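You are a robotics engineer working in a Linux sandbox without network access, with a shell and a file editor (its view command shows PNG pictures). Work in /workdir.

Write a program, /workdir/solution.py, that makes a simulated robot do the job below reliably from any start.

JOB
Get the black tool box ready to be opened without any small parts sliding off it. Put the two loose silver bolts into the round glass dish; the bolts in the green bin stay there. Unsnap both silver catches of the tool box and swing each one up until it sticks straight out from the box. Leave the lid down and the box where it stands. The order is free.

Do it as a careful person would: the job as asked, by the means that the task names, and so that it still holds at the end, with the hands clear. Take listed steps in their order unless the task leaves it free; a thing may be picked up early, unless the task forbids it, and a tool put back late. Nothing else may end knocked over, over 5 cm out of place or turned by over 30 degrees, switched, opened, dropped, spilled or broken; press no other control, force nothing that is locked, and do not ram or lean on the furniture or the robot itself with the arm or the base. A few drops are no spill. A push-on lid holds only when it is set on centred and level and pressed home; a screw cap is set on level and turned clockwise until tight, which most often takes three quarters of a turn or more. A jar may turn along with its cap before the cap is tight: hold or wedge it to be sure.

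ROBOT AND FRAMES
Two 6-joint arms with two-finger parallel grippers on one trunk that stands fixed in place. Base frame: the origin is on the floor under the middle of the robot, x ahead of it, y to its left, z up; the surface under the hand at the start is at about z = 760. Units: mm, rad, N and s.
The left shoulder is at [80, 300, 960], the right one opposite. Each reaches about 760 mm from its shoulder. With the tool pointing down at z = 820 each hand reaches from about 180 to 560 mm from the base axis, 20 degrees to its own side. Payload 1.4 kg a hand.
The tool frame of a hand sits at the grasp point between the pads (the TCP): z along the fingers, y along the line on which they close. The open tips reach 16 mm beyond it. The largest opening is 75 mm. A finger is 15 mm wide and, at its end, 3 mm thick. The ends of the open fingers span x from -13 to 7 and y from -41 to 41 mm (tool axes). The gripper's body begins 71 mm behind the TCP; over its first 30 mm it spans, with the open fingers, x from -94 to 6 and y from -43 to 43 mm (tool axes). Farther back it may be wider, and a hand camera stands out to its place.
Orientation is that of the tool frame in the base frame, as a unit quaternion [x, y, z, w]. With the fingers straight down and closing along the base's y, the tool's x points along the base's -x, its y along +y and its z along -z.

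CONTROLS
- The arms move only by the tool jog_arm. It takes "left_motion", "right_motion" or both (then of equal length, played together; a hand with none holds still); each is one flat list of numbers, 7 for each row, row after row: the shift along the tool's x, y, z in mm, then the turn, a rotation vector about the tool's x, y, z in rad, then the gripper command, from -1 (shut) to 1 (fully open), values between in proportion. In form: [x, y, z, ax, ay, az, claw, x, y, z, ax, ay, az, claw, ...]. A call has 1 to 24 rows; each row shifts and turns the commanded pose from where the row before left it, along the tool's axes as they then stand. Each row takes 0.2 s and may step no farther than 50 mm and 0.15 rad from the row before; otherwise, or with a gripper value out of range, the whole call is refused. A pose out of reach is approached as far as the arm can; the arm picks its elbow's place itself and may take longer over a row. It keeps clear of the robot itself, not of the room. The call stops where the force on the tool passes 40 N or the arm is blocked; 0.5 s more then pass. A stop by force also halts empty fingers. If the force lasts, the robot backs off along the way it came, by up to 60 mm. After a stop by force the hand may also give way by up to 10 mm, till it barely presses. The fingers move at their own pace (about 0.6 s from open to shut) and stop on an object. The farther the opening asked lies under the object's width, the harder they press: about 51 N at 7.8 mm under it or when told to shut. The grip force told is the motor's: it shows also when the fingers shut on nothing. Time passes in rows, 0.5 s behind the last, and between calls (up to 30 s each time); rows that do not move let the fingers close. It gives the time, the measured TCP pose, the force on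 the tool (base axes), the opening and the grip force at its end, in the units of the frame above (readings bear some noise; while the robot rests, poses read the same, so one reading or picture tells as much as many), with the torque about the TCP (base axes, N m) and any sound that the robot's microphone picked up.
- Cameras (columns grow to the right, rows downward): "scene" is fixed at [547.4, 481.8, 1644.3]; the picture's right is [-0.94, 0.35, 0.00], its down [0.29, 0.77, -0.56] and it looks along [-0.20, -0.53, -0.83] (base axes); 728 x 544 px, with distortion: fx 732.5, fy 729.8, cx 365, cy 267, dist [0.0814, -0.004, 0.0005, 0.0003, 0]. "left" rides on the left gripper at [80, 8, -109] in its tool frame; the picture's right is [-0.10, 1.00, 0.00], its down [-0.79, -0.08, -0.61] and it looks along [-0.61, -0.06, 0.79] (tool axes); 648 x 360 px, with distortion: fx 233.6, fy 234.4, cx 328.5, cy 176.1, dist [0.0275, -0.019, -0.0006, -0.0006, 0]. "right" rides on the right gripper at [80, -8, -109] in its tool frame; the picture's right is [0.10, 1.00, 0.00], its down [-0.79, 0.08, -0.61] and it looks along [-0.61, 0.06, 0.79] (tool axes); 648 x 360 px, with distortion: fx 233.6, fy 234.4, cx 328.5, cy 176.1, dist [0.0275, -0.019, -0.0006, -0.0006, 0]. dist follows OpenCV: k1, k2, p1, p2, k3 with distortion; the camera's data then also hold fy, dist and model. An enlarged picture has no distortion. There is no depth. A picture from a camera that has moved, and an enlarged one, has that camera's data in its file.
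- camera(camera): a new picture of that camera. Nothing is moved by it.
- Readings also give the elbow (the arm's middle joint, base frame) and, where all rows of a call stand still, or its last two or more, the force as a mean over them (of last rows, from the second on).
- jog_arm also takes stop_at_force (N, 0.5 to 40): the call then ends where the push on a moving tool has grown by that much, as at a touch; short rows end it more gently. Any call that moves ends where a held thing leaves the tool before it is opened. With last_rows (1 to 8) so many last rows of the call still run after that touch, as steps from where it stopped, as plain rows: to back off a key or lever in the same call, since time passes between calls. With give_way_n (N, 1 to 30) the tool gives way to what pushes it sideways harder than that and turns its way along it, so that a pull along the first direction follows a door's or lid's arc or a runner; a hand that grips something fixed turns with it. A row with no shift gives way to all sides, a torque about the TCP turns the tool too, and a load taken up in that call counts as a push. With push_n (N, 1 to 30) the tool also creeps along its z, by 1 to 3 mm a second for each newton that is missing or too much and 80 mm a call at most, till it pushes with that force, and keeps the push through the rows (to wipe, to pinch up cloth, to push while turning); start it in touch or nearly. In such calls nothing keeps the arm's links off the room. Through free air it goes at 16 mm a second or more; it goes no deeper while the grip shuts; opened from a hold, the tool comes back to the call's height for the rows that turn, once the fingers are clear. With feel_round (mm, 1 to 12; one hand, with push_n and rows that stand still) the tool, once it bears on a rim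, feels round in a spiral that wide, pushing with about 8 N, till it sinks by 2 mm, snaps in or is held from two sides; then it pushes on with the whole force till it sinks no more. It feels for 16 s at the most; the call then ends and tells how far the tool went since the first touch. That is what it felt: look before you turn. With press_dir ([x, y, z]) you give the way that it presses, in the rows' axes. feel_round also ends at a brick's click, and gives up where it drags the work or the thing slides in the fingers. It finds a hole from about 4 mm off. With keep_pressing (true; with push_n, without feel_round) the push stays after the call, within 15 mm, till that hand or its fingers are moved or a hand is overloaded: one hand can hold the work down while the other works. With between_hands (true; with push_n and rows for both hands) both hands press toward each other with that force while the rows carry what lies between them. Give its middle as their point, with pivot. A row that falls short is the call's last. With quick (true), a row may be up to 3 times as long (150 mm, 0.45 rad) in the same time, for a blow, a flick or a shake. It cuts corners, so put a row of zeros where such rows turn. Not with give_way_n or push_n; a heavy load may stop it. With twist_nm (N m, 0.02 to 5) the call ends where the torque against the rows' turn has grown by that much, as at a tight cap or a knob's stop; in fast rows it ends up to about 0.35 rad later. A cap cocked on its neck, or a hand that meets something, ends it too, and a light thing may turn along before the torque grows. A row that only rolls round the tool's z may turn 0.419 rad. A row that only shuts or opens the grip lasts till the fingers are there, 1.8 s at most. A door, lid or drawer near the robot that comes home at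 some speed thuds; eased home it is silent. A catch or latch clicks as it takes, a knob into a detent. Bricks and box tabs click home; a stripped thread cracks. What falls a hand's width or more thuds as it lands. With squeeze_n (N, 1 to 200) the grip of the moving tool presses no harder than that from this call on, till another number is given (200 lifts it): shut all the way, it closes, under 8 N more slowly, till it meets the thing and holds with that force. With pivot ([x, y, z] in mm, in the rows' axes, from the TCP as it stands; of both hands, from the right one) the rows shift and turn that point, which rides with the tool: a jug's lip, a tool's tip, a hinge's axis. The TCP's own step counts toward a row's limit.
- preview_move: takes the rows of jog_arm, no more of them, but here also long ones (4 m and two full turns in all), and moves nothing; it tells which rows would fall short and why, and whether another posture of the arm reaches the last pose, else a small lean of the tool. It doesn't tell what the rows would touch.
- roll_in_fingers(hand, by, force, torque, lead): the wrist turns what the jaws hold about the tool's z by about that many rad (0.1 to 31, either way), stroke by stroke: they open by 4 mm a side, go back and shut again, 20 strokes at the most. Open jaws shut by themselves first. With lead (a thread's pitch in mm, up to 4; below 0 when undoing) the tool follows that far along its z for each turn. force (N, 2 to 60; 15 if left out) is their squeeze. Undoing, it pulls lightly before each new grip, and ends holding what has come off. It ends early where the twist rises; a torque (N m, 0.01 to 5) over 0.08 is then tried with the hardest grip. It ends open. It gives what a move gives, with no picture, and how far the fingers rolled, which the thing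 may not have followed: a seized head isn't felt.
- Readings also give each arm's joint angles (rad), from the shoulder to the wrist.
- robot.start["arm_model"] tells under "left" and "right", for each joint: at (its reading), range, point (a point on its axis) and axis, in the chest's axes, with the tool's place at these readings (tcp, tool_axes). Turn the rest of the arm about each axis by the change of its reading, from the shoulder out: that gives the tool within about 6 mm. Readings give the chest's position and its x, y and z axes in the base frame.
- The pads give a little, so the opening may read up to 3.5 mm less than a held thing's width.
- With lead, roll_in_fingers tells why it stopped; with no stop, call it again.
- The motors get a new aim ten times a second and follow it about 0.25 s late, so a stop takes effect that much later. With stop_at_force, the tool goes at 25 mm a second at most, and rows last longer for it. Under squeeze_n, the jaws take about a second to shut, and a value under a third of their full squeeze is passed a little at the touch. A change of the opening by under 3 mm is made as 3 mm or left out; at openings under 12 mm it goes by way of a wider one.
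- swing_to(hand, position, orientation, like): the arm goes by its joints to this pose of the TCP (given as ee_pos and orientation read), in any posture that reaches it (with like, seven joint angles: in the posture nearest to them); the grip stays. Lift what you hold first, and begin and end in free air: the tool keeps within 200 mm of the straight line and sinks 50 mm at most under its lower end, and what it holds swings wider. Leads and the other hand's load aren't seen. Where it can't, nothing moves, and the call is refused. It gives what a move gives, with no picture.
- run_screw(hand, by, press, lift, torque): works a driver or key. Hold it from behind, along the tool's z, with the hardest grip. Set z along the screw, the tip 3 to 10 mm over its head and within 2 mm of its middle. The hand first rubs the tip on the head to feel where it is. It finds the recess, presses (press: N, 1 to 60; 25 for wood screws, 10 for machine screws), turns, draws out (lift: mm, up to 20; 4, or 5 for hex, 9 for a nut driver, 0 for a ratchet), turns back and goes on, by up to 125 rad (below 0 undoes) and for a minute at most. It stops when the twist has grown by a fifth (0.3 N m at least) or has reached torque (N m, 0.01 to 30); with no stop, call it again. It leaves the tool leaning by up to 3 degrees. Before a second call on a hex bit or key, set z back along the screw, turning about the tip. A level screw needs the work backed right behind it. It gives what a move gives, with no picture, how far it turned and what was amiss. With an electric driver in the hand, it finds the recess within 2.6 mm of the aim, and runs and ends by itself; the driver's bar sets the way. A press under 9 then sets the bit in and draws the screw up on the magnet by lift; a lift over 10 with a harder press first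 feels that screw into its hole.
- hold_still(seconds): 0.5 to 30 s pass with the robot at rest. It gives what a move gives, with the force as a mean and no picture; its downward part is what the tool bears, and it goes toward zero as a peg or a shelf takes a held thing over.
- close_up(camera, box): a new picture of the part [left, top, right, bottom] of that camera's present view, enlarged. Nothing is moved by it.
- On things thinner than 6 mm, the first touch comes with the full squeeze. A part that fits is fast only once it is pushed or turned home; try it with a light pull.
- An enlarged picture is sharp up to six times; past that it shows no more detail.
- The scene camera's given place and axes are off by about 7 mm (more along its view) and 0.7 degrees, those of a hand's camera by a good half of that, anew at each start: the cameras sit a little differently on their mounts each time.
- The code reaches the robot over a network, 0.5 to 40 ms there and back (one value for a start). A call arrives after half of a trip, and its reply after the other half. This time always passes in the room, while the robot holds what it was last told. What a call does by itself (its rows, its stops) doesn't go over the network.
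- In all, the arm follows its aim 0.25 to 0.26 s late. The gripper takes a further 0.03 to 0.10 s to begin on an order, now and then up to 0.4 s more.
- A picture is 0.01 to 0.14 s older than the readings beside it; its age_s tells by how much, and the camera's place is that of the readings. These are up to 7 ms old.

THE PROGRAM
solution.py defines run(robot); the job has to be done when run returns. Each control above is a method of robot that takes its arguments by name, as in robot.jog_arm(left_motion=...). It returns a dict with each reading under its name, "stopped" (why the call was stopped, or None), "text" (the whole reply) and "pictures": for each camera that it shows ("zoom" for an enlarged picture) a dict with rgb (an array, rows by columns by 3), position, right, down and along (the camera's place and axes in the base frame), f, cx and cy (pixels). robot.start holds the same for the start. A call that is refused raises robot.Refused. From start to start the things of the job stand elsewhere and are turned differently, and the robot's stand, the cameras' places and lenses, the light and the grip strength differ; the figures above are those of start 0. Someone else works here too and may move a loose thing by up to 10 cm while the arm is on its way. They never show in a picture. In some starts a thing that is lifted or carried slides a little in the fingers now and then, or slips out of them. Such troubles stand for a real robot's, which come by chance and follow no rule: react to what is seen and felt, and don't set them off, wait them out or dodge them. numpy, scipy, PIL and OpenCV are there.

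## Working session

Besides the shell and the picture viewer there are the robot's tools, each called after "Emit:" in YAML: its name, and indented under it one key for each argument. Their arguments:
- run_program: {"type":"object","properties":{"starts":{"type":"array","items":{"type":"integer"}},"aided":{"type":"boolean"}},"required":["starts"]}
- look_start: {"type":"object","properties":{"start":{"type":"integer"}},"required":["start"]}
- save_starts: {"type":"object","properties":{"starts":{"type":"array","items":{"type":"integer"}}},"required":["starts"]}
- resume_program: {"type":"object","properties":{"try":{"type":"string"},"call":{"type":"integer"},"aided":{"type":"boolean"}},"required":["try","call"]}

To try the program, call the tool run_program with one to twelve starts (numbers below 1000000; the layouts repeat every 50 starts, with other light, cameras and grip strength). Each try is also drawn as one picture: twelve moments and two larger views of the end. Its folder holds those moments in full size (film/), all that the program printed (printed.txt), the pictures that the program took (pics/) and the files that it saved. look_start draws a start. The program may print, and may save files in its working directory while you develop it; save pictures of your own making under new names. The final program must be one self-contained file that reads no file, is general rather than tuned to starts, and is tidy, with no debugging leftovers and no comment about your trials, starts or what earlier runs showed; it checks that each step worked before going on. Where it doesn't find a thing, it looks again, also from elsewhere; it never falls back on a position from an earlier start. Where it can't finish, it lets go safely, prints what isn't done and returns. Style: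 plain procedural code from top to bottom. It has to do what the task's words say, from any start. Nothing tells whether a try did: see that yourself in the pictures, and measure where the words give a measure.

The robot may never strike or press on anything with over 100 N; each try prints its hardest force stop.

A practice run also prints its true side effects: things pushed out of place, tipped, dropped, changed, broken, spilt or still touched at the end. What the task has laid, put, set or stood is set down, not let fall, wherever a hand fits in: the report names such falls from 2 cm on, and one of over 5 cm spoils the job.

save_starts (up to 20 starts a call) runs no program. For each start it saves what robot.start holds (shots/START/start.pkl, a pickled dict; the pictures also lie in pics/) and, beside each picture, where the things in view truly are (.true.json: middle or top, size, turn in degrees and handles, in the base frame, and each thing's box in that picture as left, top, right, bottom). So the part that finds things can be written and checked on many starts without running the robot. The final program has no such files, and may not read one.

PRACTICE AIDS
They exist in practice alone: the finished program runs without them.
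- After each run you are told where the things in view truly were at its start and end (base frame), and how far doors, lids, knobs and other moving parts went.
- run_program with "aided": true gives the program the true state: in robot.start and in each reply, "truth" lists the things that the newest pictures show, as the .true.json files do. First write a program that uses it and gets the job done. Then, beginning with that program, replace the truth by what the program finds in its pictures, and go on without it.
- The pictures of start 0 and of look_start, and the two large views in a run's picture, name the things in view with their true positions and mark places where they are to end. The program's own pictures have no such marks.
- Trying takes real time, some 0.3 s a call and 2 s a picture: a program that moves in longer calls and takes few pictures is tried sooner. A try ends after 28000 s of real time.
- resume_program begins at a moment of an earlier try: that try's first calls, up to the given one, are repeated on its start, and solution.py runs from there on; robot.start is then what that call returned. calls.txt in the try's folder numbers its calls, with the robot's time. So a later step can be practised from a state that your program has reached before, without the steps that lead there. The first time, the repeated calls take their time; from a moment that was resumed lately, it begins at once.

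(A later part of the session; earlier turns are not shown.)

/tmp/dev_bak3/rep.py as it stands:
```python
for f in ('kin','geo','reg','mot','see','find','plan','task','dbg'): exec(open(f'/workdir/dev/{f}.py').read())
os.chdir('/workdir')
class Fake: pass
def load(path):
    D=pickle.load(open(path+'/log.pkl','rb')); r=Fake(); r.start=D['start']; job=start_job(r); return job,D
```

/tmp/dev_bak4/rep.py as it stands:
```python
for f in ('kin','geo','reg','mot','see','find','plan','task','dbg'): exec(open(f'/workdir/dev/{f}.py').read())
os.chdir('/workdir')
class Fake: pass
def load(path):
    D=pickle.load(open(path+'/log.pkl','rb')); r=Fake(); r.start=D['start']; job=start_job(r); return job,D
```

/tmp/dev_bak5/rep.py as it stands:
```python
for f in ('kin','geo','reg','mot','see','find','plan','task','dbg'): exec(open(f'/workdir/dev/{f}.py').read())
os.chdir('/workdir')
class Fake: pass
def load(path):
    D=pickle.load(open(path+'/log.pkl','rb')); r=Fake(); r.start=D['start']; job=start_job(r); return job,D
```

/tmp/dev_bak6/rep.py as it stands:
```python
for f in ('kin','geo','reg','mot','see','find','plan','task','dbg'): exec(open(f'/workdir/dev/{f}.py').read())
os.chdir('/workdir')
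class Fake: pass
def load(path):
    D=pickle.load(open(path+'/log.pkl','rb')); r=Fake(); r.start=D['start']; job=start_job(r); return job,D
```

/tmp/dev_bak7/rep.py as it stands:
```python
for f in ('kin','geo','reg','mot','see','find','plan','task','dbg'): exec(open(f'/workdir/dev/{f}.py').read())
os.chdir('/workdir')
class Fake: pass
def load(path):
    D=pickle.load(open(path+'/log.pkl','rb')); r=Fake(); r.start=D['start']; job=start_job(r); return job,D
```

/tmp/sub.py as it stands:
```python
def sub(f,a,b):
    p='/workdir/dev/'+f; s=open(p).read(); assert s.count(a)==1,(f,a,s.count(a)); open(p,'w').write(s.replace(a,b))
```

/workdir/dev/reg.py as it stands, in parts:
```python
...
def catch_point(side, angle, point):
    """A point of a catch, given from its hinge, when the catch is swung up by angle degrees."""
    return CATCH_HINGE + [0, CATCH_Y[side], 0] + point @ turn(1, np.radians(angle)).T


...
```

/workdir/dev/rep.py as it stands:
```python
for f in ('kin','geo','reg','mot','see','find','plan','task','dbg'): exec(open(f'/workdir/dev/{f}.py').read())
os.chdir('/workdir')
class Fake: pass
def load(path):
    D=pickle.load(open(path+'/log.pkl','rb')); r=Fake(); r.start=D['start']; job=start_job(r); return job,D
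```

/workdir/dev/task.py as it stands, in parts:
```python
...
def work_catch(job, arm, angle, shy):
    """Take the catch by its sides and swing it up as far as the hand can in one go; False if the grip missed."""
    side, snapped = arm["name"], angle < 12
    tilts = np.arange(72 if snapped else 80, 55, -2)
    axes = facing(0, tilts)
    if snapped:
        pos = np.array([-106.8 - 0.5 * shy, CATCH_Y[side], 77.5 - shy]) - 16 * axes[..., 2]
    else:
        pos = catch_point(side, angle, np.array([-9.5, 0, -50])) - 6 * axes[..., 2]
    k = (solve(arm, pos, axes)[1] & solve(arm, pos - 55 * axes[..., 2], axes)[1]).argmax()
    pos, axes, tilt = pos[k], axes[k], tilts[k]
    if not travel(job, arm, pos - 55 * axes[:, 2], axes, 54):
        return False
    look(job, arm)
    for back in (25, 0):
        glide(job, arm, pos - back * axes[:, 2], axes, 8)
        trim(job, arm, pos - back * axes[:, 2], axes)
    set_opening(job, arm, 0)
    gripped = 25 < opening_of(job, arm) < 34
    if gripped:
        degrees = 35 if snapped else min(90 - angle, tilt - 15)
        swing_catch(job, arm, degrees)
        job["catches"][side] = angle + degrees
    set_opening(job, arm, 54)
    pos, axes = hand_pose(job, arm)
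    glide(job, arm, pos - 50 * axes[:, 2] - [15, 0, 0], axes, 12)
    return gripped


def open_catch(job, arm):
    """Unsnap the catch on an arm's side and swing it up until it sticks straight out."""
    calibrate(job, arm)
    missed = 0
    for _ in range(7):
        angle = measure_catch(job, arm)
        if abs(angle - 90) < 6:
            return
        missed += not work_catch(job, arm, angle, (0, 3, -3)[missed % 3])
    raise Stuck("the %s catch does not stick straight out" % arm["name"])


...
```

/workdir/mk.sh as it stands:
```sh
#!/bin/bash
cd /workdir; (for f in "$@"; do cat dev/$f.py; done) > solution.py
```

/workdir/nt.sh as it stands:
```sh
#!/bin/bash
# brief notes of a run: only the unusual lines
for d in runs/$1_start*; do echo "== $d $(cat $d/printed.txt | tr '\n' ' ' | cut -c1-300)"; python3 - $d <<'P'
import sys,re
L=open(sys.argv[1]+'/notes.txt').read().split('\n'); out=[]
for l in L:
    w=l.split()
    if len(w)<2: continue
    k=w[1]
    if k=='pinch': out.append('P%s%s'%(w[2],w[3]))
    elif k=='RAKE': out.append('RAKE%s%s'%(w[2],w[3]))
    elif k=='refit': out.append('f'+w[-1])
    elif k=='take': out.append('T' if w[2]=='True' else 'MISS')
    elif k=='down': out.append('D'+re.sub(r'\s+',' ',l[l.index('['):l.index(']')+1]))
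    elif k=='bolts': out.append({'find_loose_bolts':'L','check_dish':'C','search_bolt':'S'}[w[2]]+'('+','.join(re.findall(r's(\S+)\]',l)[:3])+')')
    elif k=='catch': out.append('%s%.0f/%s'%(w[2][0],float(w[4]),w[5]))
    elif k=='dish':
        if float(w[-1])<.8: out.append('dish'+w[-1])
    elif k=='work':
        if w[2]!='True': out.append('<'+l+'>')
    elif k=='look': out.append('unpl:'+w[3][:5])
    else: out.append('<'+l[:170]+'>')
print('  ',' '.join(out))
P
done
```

Emit:
run_program:
  starts: [7013,7014,7015,7016,7018,7019,7020,7021,7022,7023,7024,7026]

```text
start 7013: the program ran to its end; ended at 219 s after 159 calls; force stops 0; side effects: none; picture: runs/040_start7013/film.png
truly, at the start (base frame, mm): bolt middle [618.0, -74.0, 945.0], turned -77.0 degrees; glass dish middle [603.0, -246.0, 772.0], turned -129.0 degrees; bolt middle [575.0, 29.0, 945.0], turned 73.0 degrees; right tool box catch middle [519.0, -12.0, 870.0], turned to -0.0 degrees (shut 0.0, open 100.0); left tool box catch middle [519.0, 212.0, 870.0], turned to -0.0 degrees (shut 0.0, open 100.0); tool box lid middle [629.0, 100.0, 925.0], turned to -0.0 degrees (shut 0.0, open 105.0); tool box middle [625.0, 100.0, 820.0], turned -90.0 degrees; debug probe middle [728.0, -254.0, 764.0], turned -90.0 degrees; cream debug wire middle [786.0, -169.0, 782.0]; green debug wire middle [790.0, -172.0, 785.0]; blue debug wire middle [789.0, -170.0, 780.0]; purple debug wire middle [792.0, -172.0, 778.0]; flux brush middle [719.0, -560.0, 766.0], turned -90.0 degrees; USB dock middle [818.0, 185.0, 775.0], turned -90.0 degrees
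truly, at the end (base frame, mm): bolt middle [611.0, -236.0, 773.0], turned 131.0 degrees; glass dish middle [603.0, -246.0, 772.0], turned -129.0 degrees; bolt middle [596.0, -260.0, 773.0], turned -48.0 degrees; right tool box catch middle [499.0, -12.0, 906.0], turned to 89.6 degrees (shut 0.0, open 100.0); left tool box catch middle [499.0, 212.0, 906.0], turned to 90.1 degrees (shut 0.0, open 100.0); tool box lid middle [629.0, 100.0, 925.0], turned to -0.0 degrees (shut 0.0, open 105.0)
truly, parts that move: right tool box catch turns from 0 (shut) to 100 (open) degrees: -0 at the start, -0 to 89.9 on the way, 89.6 at the end; left tool box catch turns from 0 (shut) to 100 (open) degrees: -0 at the start, -0 to 90.1 on the way, 90.1 at the end; tool box lid turns from 0 (shut) to 105 (open) degrees: -0 at the start, -0 to -0 on the way, -0 at the end; lamp shade turns from 0 (shut) to 40 (open) degrees: 0 at the start, 0 to 0 on the way, 0 at the end; tweezer leg turns from 0 (shut) to 4 (open) degrees: 0 at the start, 0 to 0 on the way, 0 at the end

start 7014: the program ran to its end; ended at 208 s after 157 calls; force stops 0; side effects: none; picture: runs/040_start7014/film.png
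truly, at the start (base frame, mm): bolt middle [691.0, -126.0, 945.0], turned -129.0 degrees; glass dish middle [556.0, -246.0, 772.0], turned -131.0 degrees; bolt middle [636.0, -43.0, 945.0], turned 59.0 degrees; right tool box catch middle [569.0, -62.0, 870.0], turned to -0.0 degrees (shut 0.0, open 100.0); left tool box catch middle [569.0, 162.0, 870.0], turned to -0.0 degrees (shut 0.0, open 100.0); tool box lid middle [679.0, 50.0, 925.0], turned to -0.0 degrees (shut 0.0, open 105.0); tool box middle [675.0, 50.0, 820.0], turned -90.0 degrees; debug probe middle [778.0, -304.0, 764.0], turned -90.0 degrees
truly, at the end (base frame, mm): bolt middle [561.0, -255.0, 773.0], turned -134.0 degrees; glass dish middle [556.0, -246.0, 772.0], turned -131.0 degrees; bolt middle [546.0, -236.0, 773.0], turned 54.0 degrees; right tool box catch middle [549.0, -62.0, 905.0], turned to 88.6 degrees (shut 0.0, open 100.0); left tool box catch middle [548.0, 162.0, 906.0], turned to 89.6 degrees (shut 0.0, open 100.0)
truly, parts that move: right tool box catch turns from 0 (shut) to 100 (open) degrees: -0 at the start, -0 to 89 on the way, 88.6 at the end; left tool box catch turns from 0 (shut) to 100 (open) degrees: -0 at the start, -0 to 89.6 on the way, 89.6 at the end; tool box lid turns from 0 (shut) to 105 (open) degrees: -0 at the start, -0 to -0 on the way, -0 at the end; lamp shade turns from 0 (shut) to 40 (open) degrees: 0 at the start, 0 to 0 on the way, 0 at the end; tweezer leg turns from 0 (shut) to 4 (open) degrees: 0 at the start, 0 to 0 on the way, 0 at the end

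start 7015: the program ran to its end; ended at 204 s after 155 calls; force stops 0; side effects: none; picture: runs/040_start7015/film.png
truly, at the start (base frame, mm): bolt middle [581.0, -110.0, 945.0], turned 24.0 degrees; glass dish middle [579.0, -285.0, 772.0], turned -78.0 degrees; bolt middle [509.0, -115.0, 945.0], turned 81.0 degrees; right tool box catch middle [469.0, -62.0, 870.0], turned to -0.0 degrees (shut 0.0, open 100.0); left tool box catch middle [469.0, 162.0, 870.0], turned to -0.0 degrees (shut 0.0, open 100.0); debug probe middle [678.0, -304.0, 764.0], turned -90.0 degrees; cream debug wire middle [736.0, -219.0, 782.0]; green debug wire middle [740.0, -222.0, 785.0]; blue debug wire middle [739.0, -220.0, 780.0]; purple debug wire middle [742.0, -222.0, 778.0]; tool box lid middle [579.0, 50.0, 925.0], turned to -0.0 degrees (shut 0.0, open 105.0); tool box middle [575.0, 50.0, 820.0], turned -90.0 degrees; orange jumper wire middle [759.0, -149.0, 849.0]; red power plug middle [780.0, -395.0, 764.0], turned -90.0 degrees; pink jumper wire middle [779.0, -123.0, 859.0]; long white jumper wire middle [777.0, -118.0, 864.0]
truly, at the end (base frame, mm): bolt middle [591.0, -282.0, 773.0], turned -45.0 degrees; glass dish middle [579.0, -285.0, 772.0], turned -78.0 degrees; bolt middle [572.0, -295.0, 773.0], turned -39.0 degrees; right tool box catch middle [449.0, -63.0, 905.0], turned to 88.3 degrees (shut 0.0, open 100.0); left tool box catch middle [448.0, 161.0, 906.0], turned to 90.8 degrees (shut 0.0, open 100.0); tool box lid middle [579.0, 50.0, 925.0], turned to -0.0 degrees (shut 0.0, open 105.0); lamp shade middle [714.0, 332.0, 1209.0], turned to 0.0 degrees (shut 0.0, open 40.0)
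truly, parts that move: right tool box catch turns from 0 (shut) to 100 (open) degrees: -0 at the start, -0 to 88.6 on the way, 88.3 at the end; left tool box catch turns from 0 (shut) to 100 (open) degrees: -0 at the start, -0 to 90.8 on the way, 90.8 at the end; tool box lid turns from 0 (shut) to 105 (open) degrees: -0 at the start, -0 to -0 on the way, -0 at the end; lamp shade turns from 0 (shut) to 40 (open) degrees: 0 at the start, 0 to 0 on the way, 0 at the end; tweezer leg turns from 0 (shut) to 4 (open) degrees: 0 at the start, 0 to 0 on the way, 0 at the end

start 7016: the program ran to its end; ended at 215 s after 163 calls; force stops 0; side effects: none; picture: runs/040_start7016/film.png
truly, at the start (base frame, mm): bolt middle [702.0, -54.0, 945.0], turned 61.0 degrees; glass dish middle [592.0, -381.0, 772.0], turned -65.0 degrees; bolt middle [596.0, -126.0, 945.0], turned -96.0 degrees; right tool box catch middle [569.0, -62.0, 870.0], turned to -0.0 degrees (shut 0.0, open 100.0); left tool box catch middle [569.0, 162.0, 870.0], turned to -0.0 degrees (shut 0.0, open 100.0); tool box lid middle [679.0, 50.0, 925.0], turned to -0.0 degrees (shut 0.0, open 105.0); tool box middle [675.0, 50.0, 820.0], turned -90.0 degrees; debug probe middle [778.0, -304.0, 764.0], turned -90.0 degrees
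truly, at the end (base frame, mm): bolt middle [582.0, -366.0, 773.0], turned 42.0 degrees; glass dish middle [592.0, -381.0, 772.0], turned -65.0 degrees; bolt middle [600.0, -385.0, 773.0], turned -132.0 degrees; right tool box catch middle [551.0, -64.0, 904.0], turned to 86.7 degrees (shut 0.0, open 100.0); left tool box catch middle [549.0, 160.0, 906.0], turned to 90.5 degrees (shut 0.0, open 100.0)
truly, parts that move: right tool box catch turns from 0 (shut) to 100 (open) degrees: -0 at the start, -0 to 87 on the way, 86.7 at the end; left tool box catch turns from 0 (shut) to 100 (open) degrees: -0 at the start, -0 to 90.5 on the way, 90.5 at the end; tool box lid turns from 0 (shut) to 105 (open) degrees: -0 at the start, -0 to -0 on the way, -0 at the end; lamp shade turns from 0 (shut) to 40 (open) degrees: 0 at the start, 0 to 0 on the way, 0 at the end; tweezer leg turns from 0 (shut) to 4 (open) degrees: 0 at the start, 0 to 0 on the way, 0 at the end

start 7018: the program ran to its end; ended at 201 s after 154 calls; force stops 0; side effects: none; picture: runs/040_start7018/film.png
truly, at the start (base frame, mm): bolt middle [537.0, -1.0, 945.0], turned 71.0 degrees; glass dish middle [526.0, -346.0, 772.0], turned 18.0 degrees; bolt middle [600.0, -106.0, 945.0], turned 127.0 degrees; right tool box catch middle [469.0, -62.0, 870.0], turned to -0.0 degrees (shut 0.0, open 100.0); left tool box catch middle [469.0, 162.0, 870.0], turned to -0.0 degrees (shut 0.0, open 100.0); debug probe middle [678.0, -304.0, 764.0], turned -90.0 degrees; cream debug wire middle [736.0, -219.0, 782.0]; green debug wire middle [740.0, -222.0, 785.0]; blue debug wire middle [739.0, -220.0, 780.0]; purple debug wire middle [742.0, -222.0, 778.0]; tool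 box lid middle [579.0, 50.0, 925.0], turned to -0.0 degrees (shut 0.0, open 105.0); tool box middle [575.0, 50.0, 820.0], turned -90.0 degrees; orange jumper wire middle [759.0, -149.0, 849.0]; red power plug middle [780.0, -395.0, 764.0], turned -90.0 degrees; pink jumper wire middle [779.0, -123.0, 859.0]; long white jumper wire middle [777.0, -118.0, 864.0]
truly, at the end (base frame, mm): bolt middle [529.0, -333.0, 773.0], turned 1.0 degrees; glass dish middle [526.0, -346.0, 772.0], turned 18.0 degrees; bolt middle [529.0, -358.0, 773.0], turned -174.0 degrees; right tool box catch middle [449.0, -62.0, 905.0], turned to 88.4 degrees (shut 0.0, open 100.0); left tool box catch middle [449.0, 162.0, 906.0], turned to 91.4 degrees (shut 0.0, open 100.0); tool box lid middle [579.0, 50.0, 925.0], turned to -0.0 degrees (shut 0.0, open 105.0)
truly, parts that move: right tool box catch turns from 0 (shut) to 100 (open) degrees: -0 at the start, -0 to 88.8 on the way, 88.4 at the end; left tool box catch turns from 0 (shut) to 100 (open) degrees: -0 at the start, -0 to 91.4 on the way, 91.4 at the end; tool box lid turns from 0 (shut) to 105 (open) degrees: -0 at the start, -0 to -0 on the way, -0 at the end; lamp shade turns from 0 (shut) to 40 (open) degrees: 0 at the start, 0 to 0 on the way, 0 at the end

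start 7019: the program ran to its end; ended at 235 s after 169 calls; force stops 0; side effects: none; picture: runs/040_start7019/film.png
truly, at the start (base frame, mm): bolt middle [698.0, 31.0, 945.0], turned 138.0 degrees; glass dish middle [630.0, -269.0, 772.0], turned -2.0 degrees; bolt middle [581.0, -9.0, 945.0], turned -66.0 degrees; right tool box catch middle [519.0, -12.0, 870.0], turned to -0.0 degrees (shut 0.0, open 100.0); left tool box catch middle [519.0, 212.0, 870.0], turned to -0.0 degrees (shut 0.0, open 100.0); tool box lid middle [629.0, 100.0, 925.0], turned to -0.0 degrees (shut 0.0, open 105.0); tool box middle [625.0, 100.0, 820.0], turned -90.0 degrees; debug probe middle [728.0, -254.0, 764.0], turned -90.0 degrees; cream debug wire middle [786.0, -169.0, 782.0]; green debug wire middle [790.0, -172.0, 785.0]; blue debug wire middle [789.0, -170.0, 780.0]; purple debug wire middle [792.0, -172.0, 778.0]; flux brush middle [719.0, -560.0, 766.0], turned -90.0 degrees; USB dock middle [818.0, 185.0, 775.0], turned -90.0 degrees
truly, at the end (base frame, mm): bolt middle [641.0, -259.0, 773.0], turned 125.0 degrees; glass dish middle [630.0, -269.0, 772.0], turned -2.0 degrees; bolt middle [627.0, -280.0, 773.0], turned -52.0 degrees; right tool box catch middle [499.0, -12.0, 905.0], turned to 88.7 degrees (shut 0.0, open 100.0); left tool box catch middle [499.0, 212.0, 906.0], turned to 90.4 degrees (shut 0.0, open 100.0); tool box lid middle [629.0, 100.0, 925.0], turned to -0.0 degrees (shut 0.0, open 105.0)
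truly, parts that move: right tool box catch turns from 0 (shut) to 100 (open) degrees: -0 at the start, -0 to 89 on the way, 88.7 at the end; left tool box catch turns from 0 (shut) to 100 (open) degrees: -0 at the start, -0 to 90.4 on the way, 90.4 at the end; tool box lid turns from 0 (shut) to 105 (open) degrees: -0 at the start, -0 to -0 on the way, -0 at the end; lamp shade turns from 0 (shut) to 40 (open) degrees: 0 at the start, 0 to 0 on the way, 0 at the end; tweezer leg turns from 0 (shut) to 4 (open) degrees: 0 at the start, 0 to 0 on the way, 0 at the end

start 7020: the program ran to its end; ended at 198 s after 152 calls; force stops 0; side effects: none; picture: runs/040_start7020/film.png
truly, at the start (base frame, mm): bolt middle [625.0, -111.0, 945.0], turned 12.0 degrees; glass dish middle [569.0, -397.0, 772.0], turned 25.0 degrees; bolt middle [559.0, -89.0, 945.0], turned -84.0 degrees; right tool box catch middle [519.0, -112.0, 870.0], turned to -0.0 degrees (shut 0.0, open 100.0); left tool box catch middle [519.0, 112.0, 870.0], turned to -0.0 degrees (shut 0.0, open 100.0); tool box lid middle [629.0, 0.0, 925.0], turned to -0.0 degrees (shut 0.0, open 105.0); tool box middle [625.0, 0.0, 820.0], turned -90.0 degrees; cream debug wire middle [786.0, -269.0, 782.0]; green debug wire middle [790.0, -272.0, 785.0]; blue debug wire middle [789.0, -270.0, 780.0]; purple debug wire middle [792.0, -272.0, 778.0]; orange jumper wire middle [809.0, -199.0, 849.0]; long white jumper wire middle [827.0, -168.0, 864.0]; pink jumper wire middle [829.0, -173.0, 859.0]
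truly, at the end (base frame, mm): bolt middle [566.0, -408.0, 773.0], turned -35.0 degrees; glass dish middle [569.0, -397.0, 772.0], turned 25.0 degrees; bolt middle [581.0, -389.0, 773.0], turned -41.0 degrees; right tool box catch middle [499.0, -112.0, 906.0], turned to 90.2 degrees (shut 0.0, open 100.0); left tool box catch middle [499.0, 112.0, 906.0], turned to 89.8 degrees (shut 0.0, open 100.0)
truly, parts that move: right tool box catch turns from 0 (shut) to 100 (open) degrees: -0 at the start, -0 to 90.5 on the way, 90.2 at the end; left tool box catch turns from 0 (shut) to 100 (open) degrees: -0 at the start, -0 to 89.8 on the way, 89.8 at the end; tool box lid turns from 0 (shut) to 105 (open) degrees: -0 at the start, -0 to -0 on the way, -0 at the end; lamp shade turns from 0 (shut) to 40 (open) degrees: 0 at the start, 0 to 0 on the way, 0 at the end

start 7021: the program ran to its end; ended at 233 s after 175 calls; force stops 0; side effects: none; picture: runs/040_start7021/film.png
truly, at the start (base frame, mm): bolt middle [581.0, -157.0, 945.0], turned -20.0 degrees; glass dish middle [608.0, -316.0, 772.0], turned -90.0 degrees; bolt middle [538.0, -21.0, 945.0], turned -112.0 degrees; right tool box catch middle [469.0, -112.0, 870.0], turned to -0.0 degrees (shut 0.0, open 100.0); left tool box catch middle [469.0, 112.0, 870.0], turned to -0.0 degrees (shut 0.0, open 100.0); debug probe middle [678.0, -354.0, 764.0], turned -90.0 degrees; tool box lid middle [579.0, 0.0, 925.0], turned to -0.0 degrees (shut 0.0, open 105.0); cream debug wire middle [736.0, -269.0, 782.0]; green debug wire middle [740.0, -272.0, 785.0]; blue debug wire middle [739.0, -270.0, 780.0]; tool box middle [575.0, 0.0, 820.0], turned -90.0 degrees; purple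 debug wire middle [742.0, -272.0, 778.0]; orange jumper wire middle [759.0, -199.0, 849.0]; long white jumper wire middle [777.0, -168.0, 864.0]; pink jumper wire middle [779.0, -173.0, 859.0]; purple wire middle [782.0, -167.0, 802.0]
truly, at the end (base frame, mm): bolt middle [603.0, -305.0, 773.0], turned 27.0 degrees; glass dish middle [608.0, -316.0, 772.0], turned -90.0 degrees; bolt middle [614.0, -325.0, 771.0], turned -154.0 degrees; right tool box catch middle [449.0, -112.0, 906.0], turned to 90.7 degrees (shut 0.0, open 100.0); left tool box catch middle [449.0, 112.0, 906.0], turned to 89.5 degrees (shut 0.0, open 100.0); tool box lid middle [579.0, 0.0, 925.0], turned to -0.0 degrees (shut 0.0, open 105.0); lamp shade middle [714.0, 282.0, 1209.0], turned to 0.0 degrees (shut 0.0, open 40.0)
truly, parts that move: right tool box catch turns from 0 (shut) to 100 (open) degrees: -0 at the start, -0 to 91 on the way, 90.7 at the end; left tool box catch turns from 0 (shut) to 100 (open) degrees: -0 at the start, -0 to 89.5 on the way, 89.5 at the end; tool box lid turns from 0 (shut) to 105 (open) degrees: -0 at the start, -0 to -0 on the way, -0 at the end; lamp shade turns from 0 (shut) to 40 (open) degrees: 0 at the start, 0 to 0 on the way, 0 at the end; tweezer leg turns from 0 (shut) to 4 (open) degrees: 0 at the start, 0 to 0 on the way, 0 at the end

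start 7022: the program ran to its end; ended at 246 s after 183 calls; force stops 0; side effects: none; picture: runs/040_start7022/film.png
truly, at the start (base frame, mm): bolt middle [757.0, 13.0, 945.0], turned 31.0 degrees; glass dish middle [592.0, -250.0, 772.0], turned 36.0 degrees; bolt middle [620.0, -71.0, 945.0], turned 62.0 degrees; right tool box catch middle [569.0, -12.0, 870.0], turned to -0.0 degrees (shut 0.0, open 100.0); left tool box catch middle [569.0, 212.0, 870.0], turned to -0.0 degrees (shut 0.0, open 100.0); tool box lid middle [679.0, 100.0, 925.0], turned to -0.0 degrees (shut 0.0, open 105.0); tool box middle [675.0, 100.0, 820.0], turned -90.0 degrees; debug probe middle [778.0, -254.0, 764.0], turned -90.0 degrees
truly, at the end (base frame, mm): bolt middle [580.0, -239.0, 773.0], turned 49.0 degrees; glass dish middle [592.0, -250.0, 772.0], turned 35.0 degrees; bolt middle [601.0, -254.0, 773.0], turned 52.0 degrees; right tool box catch middle [549.0, -12.0, 906.0], turned to 89.7 degrees (shut 0.0, open 100.0); left tool box catch middle [549.0, 212.0, 905.0], turned to 89.3 degrees (shut 0.0, open 100.0); tool box lid middle [679.0, 100.0, 925.0], turned to -0.0 degrees (shut 0.0, open 105.0)
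truly, parts that move: right tool box catch turns from 0 (shut) to 100 (open) degrees: -0 at the start, -0 to 90.1 on the way, 89.7 at the end; left tool box catch turns from 0 (shut) to 100 (open) degrees: -0 at the start, -0 to 89.3 on the way, 89.3 at the end; tool box lid turns from 0 (shut) to 105 (open) degrees: -0 at the start, -0 to -0 on the way, -0 at the end; lamp shade turns from 0 (shut) to 40 (open) degrees: 0 at the start, 0 to 0 on the way, 0 at the end; tweezer leg turns from 0 (shut) to 4 (open) degrees: 0 at the start, 0 to 0 on the way, 0 at the end

start 7023: the program ran to its end; ended at 210 s after 160 calls; force stops 0; side effects: none; picture: runs/040_start7023/film.png
truly, at the start (base frame, mm): bolt middle [614.0, -49.0, 945.0], turned -78.0 degrees; glass dish middle [605.0, -297.0, 772.0], turned -82.0 degrees; bolt middle [557.0, -121.0, 945.0], turned 145.0 degrees; right tool box catch middle [519.0, -62.0, 870.0], turned to -0.0 degrees (shut 0.0, open 100.0); left tool box catch middle [519.0, 162.0, 870.0], turned to -0.0 degrees (shut 0.0, open 100.0); tool box lid middle [629.0, 50.0, 925.0], turned to -0.0 degrees (shut 0.0, open 105.0); debug probe middle [728.0, -304.0, 764.0], turned -90.0 degrees; tool box middle [625.0, 50.0, 820.0], turned -90.0 degrees; cream debug wire middle [786.0, -219.0, 782.0]; green debug wire middle [790.0, -222.0, 785.0]; blue debug wire middle [789.0, -220.0, 780.0]; purple debug wire middle [792.0, -222.0, 778.0]; orange jumper wire middle [809.0, -149.0, 849.0]
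truly, at the end (base frame, mm): bolt middle [609.0, -308.0, 773.0], turned -141.0 degrees; glass dish middle [605.0, -297.0, 772.0], turned -82.0 degrees; bolt middle [596.0, -291.0, 773.0], turned -134.0 degrees; right tool box catch middle [499.0, -62.0, 903.0], turned to 85.2 degrees (shut 0.0, open 100.0); left tool box catch middle [500.0, 162.0, 906.0], turned to 90.1 degrees (shut 0.0, open 100.0)
truly, parts that move: right tool box catch turns from 0 (shut) to 100 (open) degrees: -0 at the start, -0 to 85.5 on the way, 85.2 at the end; left tool box catch turns from 0 (shut) to 100 (open) degrees: -0 at the start, -0 to 90.1 on the way, 90.1 at the end; tool box lid turns from 0 (shut) to 105 (open) degrees: -0 at the start, -0 to -0 on the way, -0 at the end; lamp shade turns from 0 (shut) to 40 (open) degrees: 0 at the start, 0 to 0 on the way, 0 at the end; tweezer leg turns from 0 (shut) to 4 (open) degrees: 0 at the start, 0 to 0 on the way, 0 at the end

start 7024: the program ran to its end; ended at 241 s after 170 calls; force stops 0; side effects: none; picture: runs/040_start7024/film.png
truly, at the start (base frame, mm): bolt middle [638.0, 67.0, 945.0], turned -51.0 degrees; glass dish middle [490.0, -286.0, 772.0], turned 146.0 degrees; bolt middle [522.0, 59.0, 945.0], turned -136.0 degrees; right tool box catch middle [469.0, -12.0, 870.0], turned to -0.0 degrees (shut 0.0, open 100.0); left tool box catch middle [469.0, 212.0, 870.0], turned to -0.0 degrees (shut 0.0, open 100.0); debug probe middle [678.0, -254.0, 764.0], turned -90.0 degrees; tool box lid middle [579.0, 100.0, 925.0], turned to -0.0 degrees (shut 0.0, open 105.0); tool box middle [575.0, 100.0, 820.0], turned -90.0 degrees; cream debug wire middle [736.0, -169.0, 782.0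]; green debug wire middle [740.0, -172.0, 785.0]; blue debug wire middle [739.0, -170.0, 780.0]; purple debug wire middle [742.0, -172.0, 778.0]; red power plug middle [780.0, -345.0, 764.0], turned -90.0 degrees; flux brush middle [669.0, -560.0, 766.0], turned -90.0 degrees; orange jumper wire middle [759.0, -99.0, 849.0]; pink jumper wire middle [779.0, -73.0, 859.0]
truly, at the end (base frame, mm): bolt middle [502.0, -301.0, 773.0], turned 26.0 degrees; glass dish middle [490.0, -286.0, 772.0], turned 146.0 degrees; bolt middle [489.0, -279.0, 773.0], turned -157.0 degrees; right tool box catch middle [449.0, -12.0, 904.0], turned to 86.9 degrees (shut 0.0, open 100.0); left tool box catch middle [449.0, 212.0, 906.0], turned to 90.2 degrees (shut 0.0, open 100.0); tool box lid middle [579.0, 100.0, 925.0], turned to -0.0 degrees (shut 0.0, open 105.0); tool box middle [576.0, 100.0, 820.0], turned -90.0 degrees
truly, parts that move: right tool box catch turns from 0 (shut) to 100 (open) degrees: -0 at the start, -0 to 87.3 on the way, 86.9 at the end; left tool box catch turns from 0 (shut) to 100 (open) degrees: -0 at the start, -0 to 90.2 on the way, 90.2 at the end; tool box lid turns from 0 (shut) to 105 (open) degrees: -0 at the start, -0 to -0 on the way, -0 at the end; lamp shade turns from 0 (shut) to 40 (open) degrees: 0 at the start, 0 to 0 on the way, 0 at the end; tweezer leg turns from 0 (shut) to 4 (open) degrees: 0 at the start, 0 to 0 on the way, 0 at the end

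start 7026: the program ran to its end; ended at 264 s after 194 calls; force stops 0; side effects: none; picture: runs/040_start7026/film.png
truly, at the start (base frame, mm): bolt middle [739.0, -22.0, 945.0], turned 131.0 degrees; glass dish middle [559.0, -239.0, 772.0], turned 159.0 degrees; bolt middle [610.0, 23.0, 945.0], turned -151.0 degrees; right tool box catch middle [569.0, -12.0, 870.0], turned to -0.0 degrees (shut 0.0, open 100.0); left tool box catch middle [569.0, 212.0, 870.0], turned to -0.0 degrees (shut 0.0, open 100.0); tool box lid middle [679.0, 100.0, 925.0], turned to -0.0 degrees (shut 0.0, open 105.0); tool box middle [675.0, 100.0, 820.0], turned -90.0 degrees; debug probe middle [778.0, -254.0, 764.0], turned -90.0 degrees
truly, at the end (base frame, mm): bolt middle [568.0, -252.0, 773.0], turned -138.0 degrees; glass dish middle [559.0, -239.0, 772.0], turned 159.0 degrees; bolt middle [548.0, -238.0, 773.0], turned -133.0 degrees; right tool box catch middle [549.0, -13.0, 906.0], turned to 89.9 degrees (shut 0.0, open 100.0); left tool box catch middle [548.0, 211.0, 906.0], turned to 91.3 degrees (shut 0.0, open 100.0)
truly, parts that move: right tool box catch turns from 0 (shut) to 100 (open) degrees: -0 at the start, -0 to 90.2 on the way, 89.9 at the end; left tool box catch turns from 0 (shut) to 100 (open) degrees: -0 at the start, -0 to 91.3 on the way, 91.3 at the end; tool box lid turns from 0 (shut) to 105 (open) degrees: -0 at the start, -0 to -0 on the way, -0 at the end; lamp shade turns from 0 (shut) to 40 (open) degrees: 0 at the start, 0 to 0 on the way, 0 at the end; tweezer leg turns from 0 (shut) to 4 (open) degrees: 0 at the start, 0 to 0 on the way, 0 at the end
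```

```bash
cd /workdir; ./nt.sh 040 | cut -c1-600; cp -r dev /tmp/dev_bak8
```

```text
== runs/040_start7013 
   L(1.12,1.10,0.47) Prc0.5 f0.75 T D[-2.1 -0.2 -0. ] C(1.07,0.27) L(1.12,0.45) Prc1.2 f0.85 T D[2.4 1.4 2. ] C(1.11,1.05) r1/0.99 r31/0.99 r87/0.66 l0/0.97 l33/0.98 l87/0.61
== runs/040_start7014 
   L(1.16,1.01,0.45) Prc0.6 f0.74 T dish0.68 D[-3.2 -0.5 -2.1] C(1.05,0.27) L(1.15,0.48,0.46) Prc0.8 f0.78 T dish0.73 D[-0.4 0.5 -2.1] C(1.07,0.99,0.32) r0/0.98 r32/0.99 r86/0.71 l0/0.98 l32/0.98 l88/0.61
== runs/040_start7015 
   L(1.12,1.10,0.40) Prc0.1 f0.81 T D[0. 0. 1.] C(1.01) L(1.17,0.39,0.33) Prc0.1 f0.81 T D[ 2. -0.2 3.2] C(1.03,0.95,0.30) r0/0.98 r32/0.99 r87/0.71 l0/0.97 l33/0.98 l90/0.58
== runs/040_start7016 
   L(1.11,1.07,0.39) Prc0.5 f0.88 T D[ 2.8 -0.9 3. ] C(1.09,0.32,0.21) L(1.11,0.38) Prc1.9 f0.64 T D[ 0.9 0.4 -0.3] C(1.07,0.98,0.32) r4/0.97 r34/0.98 r86/0.73 l0/0.99 l30/0.99 l91/0.66
== runs/040_start7018 
   L(1.18,1.16) Prc0.3 f0.79 T D[-0.4 -0.1 -0.1] C(1.09) L(1.15) Prc0.6 f0.72 T D[ 0.5 0.1 -0.3] C(1.07,1.02) r0/0.99 r33/0.99 r88/0.68 l4/0.97 l33/0.99 l90/0.55
== runs/040_start7019 
   L(1.08,0.95,0.47) Prc1.2 f0.79 T D[ 4.8 -0.3 0.6] C(1.11,0.41) L(0.96,0.47,0.45) RAKErrc5.0 f0.74 L(1.16,0.48,0.46) Prc0.7 f0.74 T D[ 1. -0.2 3.1] C(1.10,1.08,0.39) r0/0.99 r31/0.99 r87/0.74 l0/0.98 l33/0.99 l88/0.58
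== runs/040_start7020 
   L(1.18,1.05) Prc0.3 f0.84 T D[-1.4 -1. -1.2] C(1.05) L(1.20) Prc0.3 f0.81 T D[-1.2 0.8 -0.4] C(1.05,1.00) r0/0.99 r32/0.99 r90/0.71 l0/0.99 l32/0.99 l88/0.71
== runs/040_start7021 
   L(1.22,1.17,0.49) Prc0.2 f0.82 T dish0.79 D[-0.8 0.5 0.3] dish0.74 C(1.10,0.36) L(1.20,0.50) Prc0.3 f0.77 < 82.5 STOP take_bolt stopped in row 5 (right hand): the held thing left the tool; the commanded pose is now the measured one [] [-56.2 -30.2 243.9]> MISS L(1.12,0.49) Prc0.2 f0.87 T dish0.72 D[ 2.5 -0.2 2.2] dish0.73 C(1.09,1.08,0.36) r0/0.99 r32/0.99 r89/0.67 l0/0.99 l31/0.99 l87/0.70
== runs/040_start7022 
   L(1.20,1.01) Prc0.6 f0.78 T D[-1. -0.7 -1.3] C(1.01,0.28) L(1.04) RAKErrc6.1 unpl:hover f0.62 L(1.09) Prc0.7 f0.71 T D[-1.4 -0.1 -0.4] C(0.99,0.90,0.29) r1/0.98 r32/0.98 r78/0.82 r88/0.66 l1/0.96 l33/0.98 l88/0.62
== runs/040_start7023 
   L(1.20,1.18,0.57) Prc0.3 f0.74 T D[ 1. -0.2 1.2] C(1.07,0.30) L(1.19,0.48) Prc1.2 f0.75 T D[0.6 0.3 1.2] C(1.05,1.01,0.32) r0/0.98 r35/0.98 r84/0.73 l4/0.97 l33/0.98 l89/0.58
== runs/040_start7024 
   L(1.17,0.95,0.40) Prc0.3 f0.71 T D[ 0.2 -0.2 -1.6] C(1.11,0.49,0.30) L(0.97,0.40,0.38) RAKErrc5.0 f0.68 L(1.15,0.38,0.37) Prc1.2 f0.82 T D[ 3.4 -0.3 1.3] C(1.04,0.88,0.50) r1/0.97 r32/0.98 r86/0.74 l3/0.96 l33/0.98 l90/0.56
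== runs/040_start7026 
   L(1.08,0.96,0.45) Prc0.4 f0.77 T D[-1.5 -0.2 -1.7] C(0.97) L(0.96,0.47) RAKErrc5.1 unpl:hover f0.76 L(1.19,0.45) Prc1.2 f0.59 T dish0.77 D[ 0.2 0.4 -0.5] C(0.94,0.90) r0/0.98 r32/0.98 r84/0.78 r89/0.69 l0/0.98 l32/0.99 l89/0.53 l90/0.71
```

```bash
cd /workdir; cat > /tmp/t70.py <<'E'
exec(open('/workdir/dev/rep.py').read())
for d in sorted(glob.glob('runs/039_*')+glob.glob('runs/040_*')):
    D=pickle.load(open(d+'/log.pkl','rb')); M=D['mov']; o=d[14:]
    ang=[l['catch'][0] for l in D['log'] if 'catch' in l and l['side']=='right']
    o+=' ang '+' '.join('%.0f'%a for a in ang)
    sw=[i for i,m in enumerate(M) if m['tag'].endswith('swing_catch') and m['h']=='right']
    for i in sw[1:2]:
        a,b=M[i-1]['pose'],M[i]['pose']; h=catch_point('right',0,np.zeros(3))
        ph=lambda p:np.degrees(np.arctan2(h[0]-p[0],h[2]-p[2]))
        tl=lambda R:np.degrees(np.arccos(-R[2,2]))
        o+=' | rows %d  phi %.1f->%.1f r %.1f->%.1f tilt %.1f->%.1f ok %s f %s'%(len(M[i]['path']),ph(a[0]),ph(b[0]),np.hypot(*(a[0]-h)[[0,2]]),np.hypot(*(b[0]-h)[[0,2]]),tl(a[1]),tl(b[1]),M[i]['ok'],np.round(M[i]['f']))
        o+=' dq %s'%np.round(np.degrees(M[i]['path'][-1]-M[i]['q']),1)
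    print(o)
E
python3 /tmp/t70.py
```

```text
7000 ang 0 33 86 | rows 17  phi 49.4->104.0 r 53.7->54.5 tilt 79.8->22.8 ok True f [ 2.  2. -1.] dq [-0.1  0.5 -1.2  1.3 -0.8  0.1]
7001 ang 0 31 88 | rows 17  phi 46.7->104.7 r 54.6->55.0 tilt 79.0->20.2 ok True f [-8. -6. -4.] dq [-0.3  0.4 -0.8  1.2 -0.5  0.3]
7002 ang 0 32 87 | rows 17  phi 47.7->105.8 r 54.8->55.2 tilt 79.7->21.3 ok True f [-8. -5. -3.] dq [-0.1  0.5 -0.8  1.1 -0.2  0.6]
7004 ang 1 32 88 | rows 17  phi 47.6->104.0 r 55.9->56.6 tilt 79.9->22.2 ok True f [-5. -3. -2.] dq [-0.3  0.6 -1.4  1.2  0.1 -0. ]
7005 ang 0 31 85 | rows 16  phi 46.5->100.8 r 54.7->54.6 tilt 79.1->24.1 ok True f [-10.  -7.  -5.] dq [-0.1  1.2 -2.3  2.6 -0.3  1. ]
7006 ang 0 32 88 | rows 17  phi 46.8->103.3 r 56.2->56.2 tilt 79.3->21.1 ok True f [-3. -1. -3.] dq [-0.2 -0.  -0.5  0.3 -0.2  0.2]
7007 ang 0 33 88 | rows 17  phi 48.2->103.8 r 55.1->55.8 tilt 79.7->22.3 ok True f [-8. -4. -4.] dq [-0.2 -0.1 -0.4 -0.3 -0.2  0.3]
7008 ang 0 32 87 | rows 17  phi 47.0->103.9 r 54.9->56.8 tilt 79.3->20.9 ok True f [ 2. -1. -2.] dq [-0.2  0.3 -0.7  1.  -0.3  0.1]
7009 ang 0 34 88 | rows 17  phi 48.8->104.3 r 54.8->55.5 tilt 79.7->23.7 ok True f [-4. -2. -3.] dq [ 0.   0.4 -0.8  0.7 -0.2 -0.1]
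7010 ang 1 34 85 | rows 17  phi 48.9->103.2 r 56.4->56.5 tilt 79.5->23.2 ok True f [-8. -6. -4.] dq [-0.1  0.1 -0.4  0.5 -0.1  0.1]
7011 ang 0 34 87 | rows 17  phi 48.5->105.2 r 55.8->55.7 tilt 79.0->23.1 ok True f [-5. -4. -3.] dq [-0.3  0.5 -1.1  1.6 -0.5  0.6]
7012 ang 0 33 87 | rows 17  phi 48.4->104.3 r 55.2->55.6 tilt 79.9->23.4 ok True f [-9. -8. -2.] dq [-0.1  0.4 -0.9  0.6 -0.5  0.2]
7013 ang 1 31 87 | rows 17  phi 46.0->104.3 r 53.7->54.0 tilt 79.5->20.2 ok True f [-9. -8. -4.] dq [-0.1  0.4 -1.2  0.9 -0.5  0.1]
7014 ang 0 32 86 | rows 17  phi 48.7->104.3 r 53.7->55.1 tilt 79.7->21.8 ok True f [-11.  -5.  -5.] dq [-0.1  0.5 -1.3  1.4 -0.3  0. ]
7015 ang 1 33 87 | rows 17  phi 48.3->104.4 r 55.9->55.9 tilt 79.1->22.4 ok True f [-4. -2. -4.] dq [-0.6  0.5 -1.1  2.  -0.3  0.9]
7016 ang 4 34 86 | rows 16  phi 49.1->103.9 r 53.5->55.0 tilt 79.2->23.4 ok True f [-9. -4. -4.] dq [-0.1  0.5 -1.4  1.8 -0.7  0.2]
7018 ang 1 33 88 | rows 17  phi 47.1->103.5 r 54.7->55.1 tilt 79.3->22.2 ok True f [-4. -4. -4.] dq [-0.2  0.3 -1.   1.5 -0.3  0.5]
7019 ang 0 31 87 | rows 17  phi 46.4->104.3 r 54.1->55.1 tilt 79.6->21.4 ok True f [-7. -6. -4.] dq [-0.3  0.7 -1.5  1.4 -0.9  0.3]
7020 ang 0 32 90 | rows 17  phi 47.1->103.9 r 56.1->56.5 tilt 79.1->21.7 ok True f [-5. -1. -3.] dq [-0.2  0.5 -1.2  1.7 -0.6  0.3]
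7021 ang 0 32 89 | rows 17  phi 47.4->105.1 r 53.8->55.5 tilt 79.6->21.6 ok True f [-4. -4. -3.] dq [-0.1  0.1 -0.6 -0.2  0.1  0.7]
7022 ang 1 32 78 88 | rows 15  phi 48.1->97.9 r 54.8->55.7 tilt 79.5->28.2 ok True f [-7. -4. -3.] dq [-0.1  1.  -1.9  1.9 -0.7 -0. ]
7023 ang 0 35 84 | rows 16  phi 50.3->105.1 r 55.1->55.9 tilt 79.7->24.4 ok True f [-6. -4. -3.] dq [-0.2  0.1 -0.4  0.5 -0.6  0.4]
7024 ang 1 32 86 | rows 17  phi 48.2->105.6 r 54.7->54.8 tilt 79.5->21.9 ok True f [-7. -7. -4.] dq [-0.3  0.1 -0.1  0.5 -0.5  0.3]
7026 ang 0 32 84 89 | rows 16  phi 46.1->99.6 r 55.4->56.9 tilt 79.2->24.3 ok True f [-8. -6. -4.] dq [-0.2  1.3 -2.7  1.8 -0.4  0.4]
```

```bash
cd /workdir; python3 - <<'E'
exec(open('/tmp/sub.py').read())
sub('task.py','''        degrees = 35 if snapped else min(90 - angle, tilt - 15)
''','''        # The arm trails its command, so it is sent a degree farther than straight out.
        degrees = 35 if snapped else min(91 - angle, tilt - 15)
''')
sub('task.py','abs(angle - 90) < 6','abs(angle - 90) < 4')
E
cat > dev/e18.py <<'E'
# experiment: catches only, each with two forced corrections
def move_bolts(job,arm): pass
_oc=open_catch
def open_catch(job,arm):
    _oc(job,arm)
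    for off in (7,-6):
        a=job['catches'][arm['name']]
        _sw=swing_catch
        globals()['swing_catch']=lambda job,arm,d:_sw(job,arm,d-off)
        work_catch(job,arm,a,0); globals()['swing_catch']=_sw
        _oc(job,arm)
E
./mk.sh kin geo reg mot see find plan task dbg spy e18; python3 -c "import solution"
```

```text
(no output)
```

Emit:
run_program:
  starts: [8022,8004,8023,8003]
  aided: true

```text
start 8022: the program ran to its end; ended at 263 s after 232 calls; force stops 0; side effects: none; picture: runs/041_start8022/film.png
truly, at the start (base frame, mm): bolt middle [757.0, 13.0, 945.0], turned 31.0 degrees; glass dish middle [592.0, -250.0, 772.0], turned 36.0 degrees; bolt middle [620.0, -71.0, 945.0], turned 62.0 degrees; right tool box catch middle [569.0, -12.0, 870.0], turned to -0.0 degrees (shut 0.0, open 100.0); left tool box catch middle [569.0, 212.0, 870.0], turned to -0.0 degrees (shut 0.0, open 100.0); tool box lid middle [679.0, 100.0, 925.0], turned to -0.0 degrees (shut 0.0, open 105.0); tool box middle [675.0, 100.0, 820.0], turned -90.0 degrees; debug probe middle [778.0, -254.0, 764.0], turned -90.0 degrees
truly, at the end (base frame, mm): bolt middle [759.0, 13.0, 945.0], turned 31.0 degrees; glass dish middle [592.0, -250.0, 772.0], turned 36.0 degrees; bolt middle [622.0, -71.0, 945.0], turned 62.0 degrees; right tool box catch middle [551.0, -12.0, 906.0], turned to 90.5 degrees (shut 0.0, open 100.0); left tool box catch middle [552.0, 212.0, 909.0], turned to 96.1 degrees (shut 0.0, open 100.0); tool box lid middle [681.0, 100.0, 925.0], turned to -0.0 degrees (shut 0.0, open 105.0)
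truly, parts that move: right tool box catch turns from 0 (shut) to 100 (open) degrees: -0 at the start, -0 to 95.2 on the way, 90.5 at the end; left tool box catch turns from 0 (shut) to 100 (open) degrees: -0 at the start, -0 to 96.1 on the way, 96.1 at the end; tool box lid turns from 0 (shut) to 105 (open) degrees: -0 at the start, -0 to -0 on the way, -0 at the end; lamp shade turns from 0 (shut) to 40 (open) degrees: 0 at the start, 0 to 0 on the way, 0 at the end; tweezer leg turns from 0 (shut) to 4 (open) degrees: 0 at the start, 0 to 0 on the way, 0 at the end

start 8004: the program ran to its end; ended at 271 s after 223 calls; force stops 0; side effects: none; picture: runs/041_start8004/film.png
truly, at the start (base frame, mm): bolt middle [637.0, -166.0, 945.0], turned 42.0 degrees; glass dish middle [494.0, -378.0, 772.0], turned 143.0 degrees; bolt middle [601.0, -80.0, 945.0], turned -85.0 degrees; right tool box catch middle [469.0, -112.0, 870.0], turned to -0.0 degrees (shut 0.0, open 100.0); left tool box catch middle [469.0, 112.0, 870.0], turned to -0.0 degrees (shut 0.0, open 100.0); debug probe middle [678.0, -354.0, 764.0], turned -90.0 degrees; tool box lid middle [579.0, 0.0, 925.0], turned to -0.0 degrees (shut 0.0, open 105.0); cream debug wire middle [736.0, -269.0, 782.0]; green debug wire middle [740.0, -272.0, 785.0]; blue debug wire middle [739.0, -270.0, 780.0]; tool box middle [575.0, 0.0, 820.0], turned -90.0 degrees; purple debug wire middle [742.0, -272.0, 778.0]; orange jumper wire middle [759.0, -199.0, 849.0]; long white jumper wire middle [777.0, -168.0, 864.0]; pink jumper wire middle [779.0, -173.0, 859.0]; purple wire middle [782.0, -167.0, 802.0]
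truly, at the end (base frame, mm): bolt middle [639.0, -166.0, 945.0], turned 42.0 degrees; glass dish middle [494.0, -378.0, 772.0], turned 143.0 degrees; bolt middle [603.0, -80.0, 945.0], turned -85.0 degrees; right tool box catch middle [451.0, -112.0, 906.0], turned to 91.4 degrees (shut 0.0, open 100.0); left tool box catch middle [451.0, 112.0, 908.0], turned to 93.7 degrees (shut 0.0, open 100.0); tool box lid middle [581.0, 0.0, 925.0], turned to -0.0 degrees (shut 0.0, open 105.0); lamp shade middle [714.0, 282.0, 1209.0], turned to 0.0 degrees (shut 0.0, open 40.0)
truly, parts that move: right tool box catch turns from 0 (shut) to 100 (open) degrees: -0 at the start, -0 to 98.7 on the way, 91.4 at the end; left tool box catch turns from 0 (shut) to 100 (open) degrees: -0 at the start, -0 to 98.9 on the way, 93.7 at the end; tool box lid turns from 0 (shut) to 105 (open) degrees: -0 at the start, -0 to -0 on the way, -0 at the end; lamp shade turns from 0 (shut) to 40 (open) degrees: 0 at the start, 0 to 0 on the way, 0 at the end

start 8023: the program ran to its end; ended at 271 s after 237 calls; force stops 0; side effects: none; picture: runs/041_start8023/film.png
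truly, at the start (base frame, mm): bolt middle [614.0, -49.0, 945.0], turned -78.0 degrees; glass dish middle [605.0, -297.0, 772.0], turned -82.0 degrees; bolt middle [557.0, -121.0, 945.0], turned 145.0 degrees; right tool box catch middle [519.0, -62.0, 870.0], turned to -0.0 degrees (shut 0.0, open 100.0); left tool box catch middle [519.0, 162.0, 870.0], turned to -0.0 degrees (shut 0.0, open 100.0); tool box lid middle [629.0, 50.0, 925.0], turned to -0.0 degrees (shut 0.0, open 105.0); debug probe middle [728.0, -304.0, 764.0], turned -90.0 degrees; tool box middle [625.0, 50.0, 820.0], turned -90.0 degrees; cream debug wire middle [786.0, -219.0, 782.0]; green debug wire middle [790.0, -222.0, 785.0]; blue debug wire middle [789.0, -220.0, 780.0]; purple debug wire middle [792.0, -222.0, 778.0]; orange jumper wire middle [809.0, -149.0, 849.0]
truly, at the end (base frame, mm): bolt middle [618.0, -48.0, 945.0], turned -73.0 degrees; glass dish middle [605.0, -297.0, 772.0], turned -82.0 degrees; bolt middle [625.0, -94.0, 945.0], turned 114.0 degrees; right tool box catch middle [500.0, -61.0, 907.0], turned to 91.7 degrees (shut 0.0, open 100.0); left tool box catch middle [501.0, 163.0, 906.0], turned to 90.8 degrees (shut 0.0, open 100.0)
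truly, parts that move: right tool box catch turns from 0 (shut) to 100 (open) degrees: -0 at the start, -0 to 96.2 on the way, 91.7 at the end; left tool box catch turns from 0 (shut) to 100 (open) degrees: -0 at the start, -0 to 96.1 on the way, 90.8 at the end; tool box lid turns from 0 (shut) to 105 (open) degrees: -0 at the start, -0 to -0 on the way, -0 at the end; lamp shade turns from 0 (shut) to 40 (open) degrees: 0 at the start, 0 to 0 on the way, 0 at the end; tweezer leg turns from 0 (shut) to 4 (open) degrees: 0 at the start, 0 to 0 on the way, 0 at the end

start 8003: the program ran to its end; ended at 243 s after 209 calls; force stops 0; side effects: none; picture: runs/041_start8003/film.png
truly, at the start (base frame, mm): bolt middle [736.0, -3.0, 945.0], turned -58.0 degrees; glass dish middle [688.0, -425.0, 772.0], turned 51.0 degrees; bolt middle [612.0, 12.0, 945.0], turned -96.0 degrees; right tool box catch middle [569.0, -112.0, 870.0], turned to -0.0 degrees (shut 0.0, open 100.0); left tool box catch middle [569.0, 112.0, 870.0], turned to -0.0 degrees (shut 0.0, open 100.0); debug probe middle [778.0, -354.0, 764.0], turned -90.0 degrees; tool box lid middle [679.0, 0.0, 925.0], turned to -0.0 degrees (shut 0.0, open 105.0); tool box middle [675.0, 0.0, 820.0], turned -90.0 degrees
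truly, at the end (base frame, mm): bolt middle [739.0, -3.0, 945.0], turned -58.0 degrees; glass dish middle [688.0, -425.0, 772.0], turned 51.0 degrees; bolt middle [615.0, 12.0, 945.0], turned -96.0 degrees; right tool box catch middle [551.0, -112.0, 906.0], turned to 90.3 degrees (shut 0.0, open 100.0); left tool box catch middle [553.0, 112.0, 908.0], turned to 94.8 degrees (shut 0.0, open 100.0)
truly, parts that move: right tool box catch turns from 0 (shut) to 100 (open) degrees: -0 at the start, -0 to 96.5 on the way, 90.3 at the end; left tool box catch turns from 0 (shut) to 100 (open) degrees: -0 at the start, -0 to 94.8 on the way, 94.8 at the end; tool box lid turns from 0 (shut) to 105 (open) degrees: -0 at the start, -0 to -0 on the way, -0 at the end; lamp shade turns from 0 (shut) to 40 (open) degrees: 0 at the start, 0 to 0 on the way, 0 at the end; tweezer leg turns from 0 (shut) to 4 (open) degrees: 0 at the start, 0 to 0 on the way, 0 at the end
```

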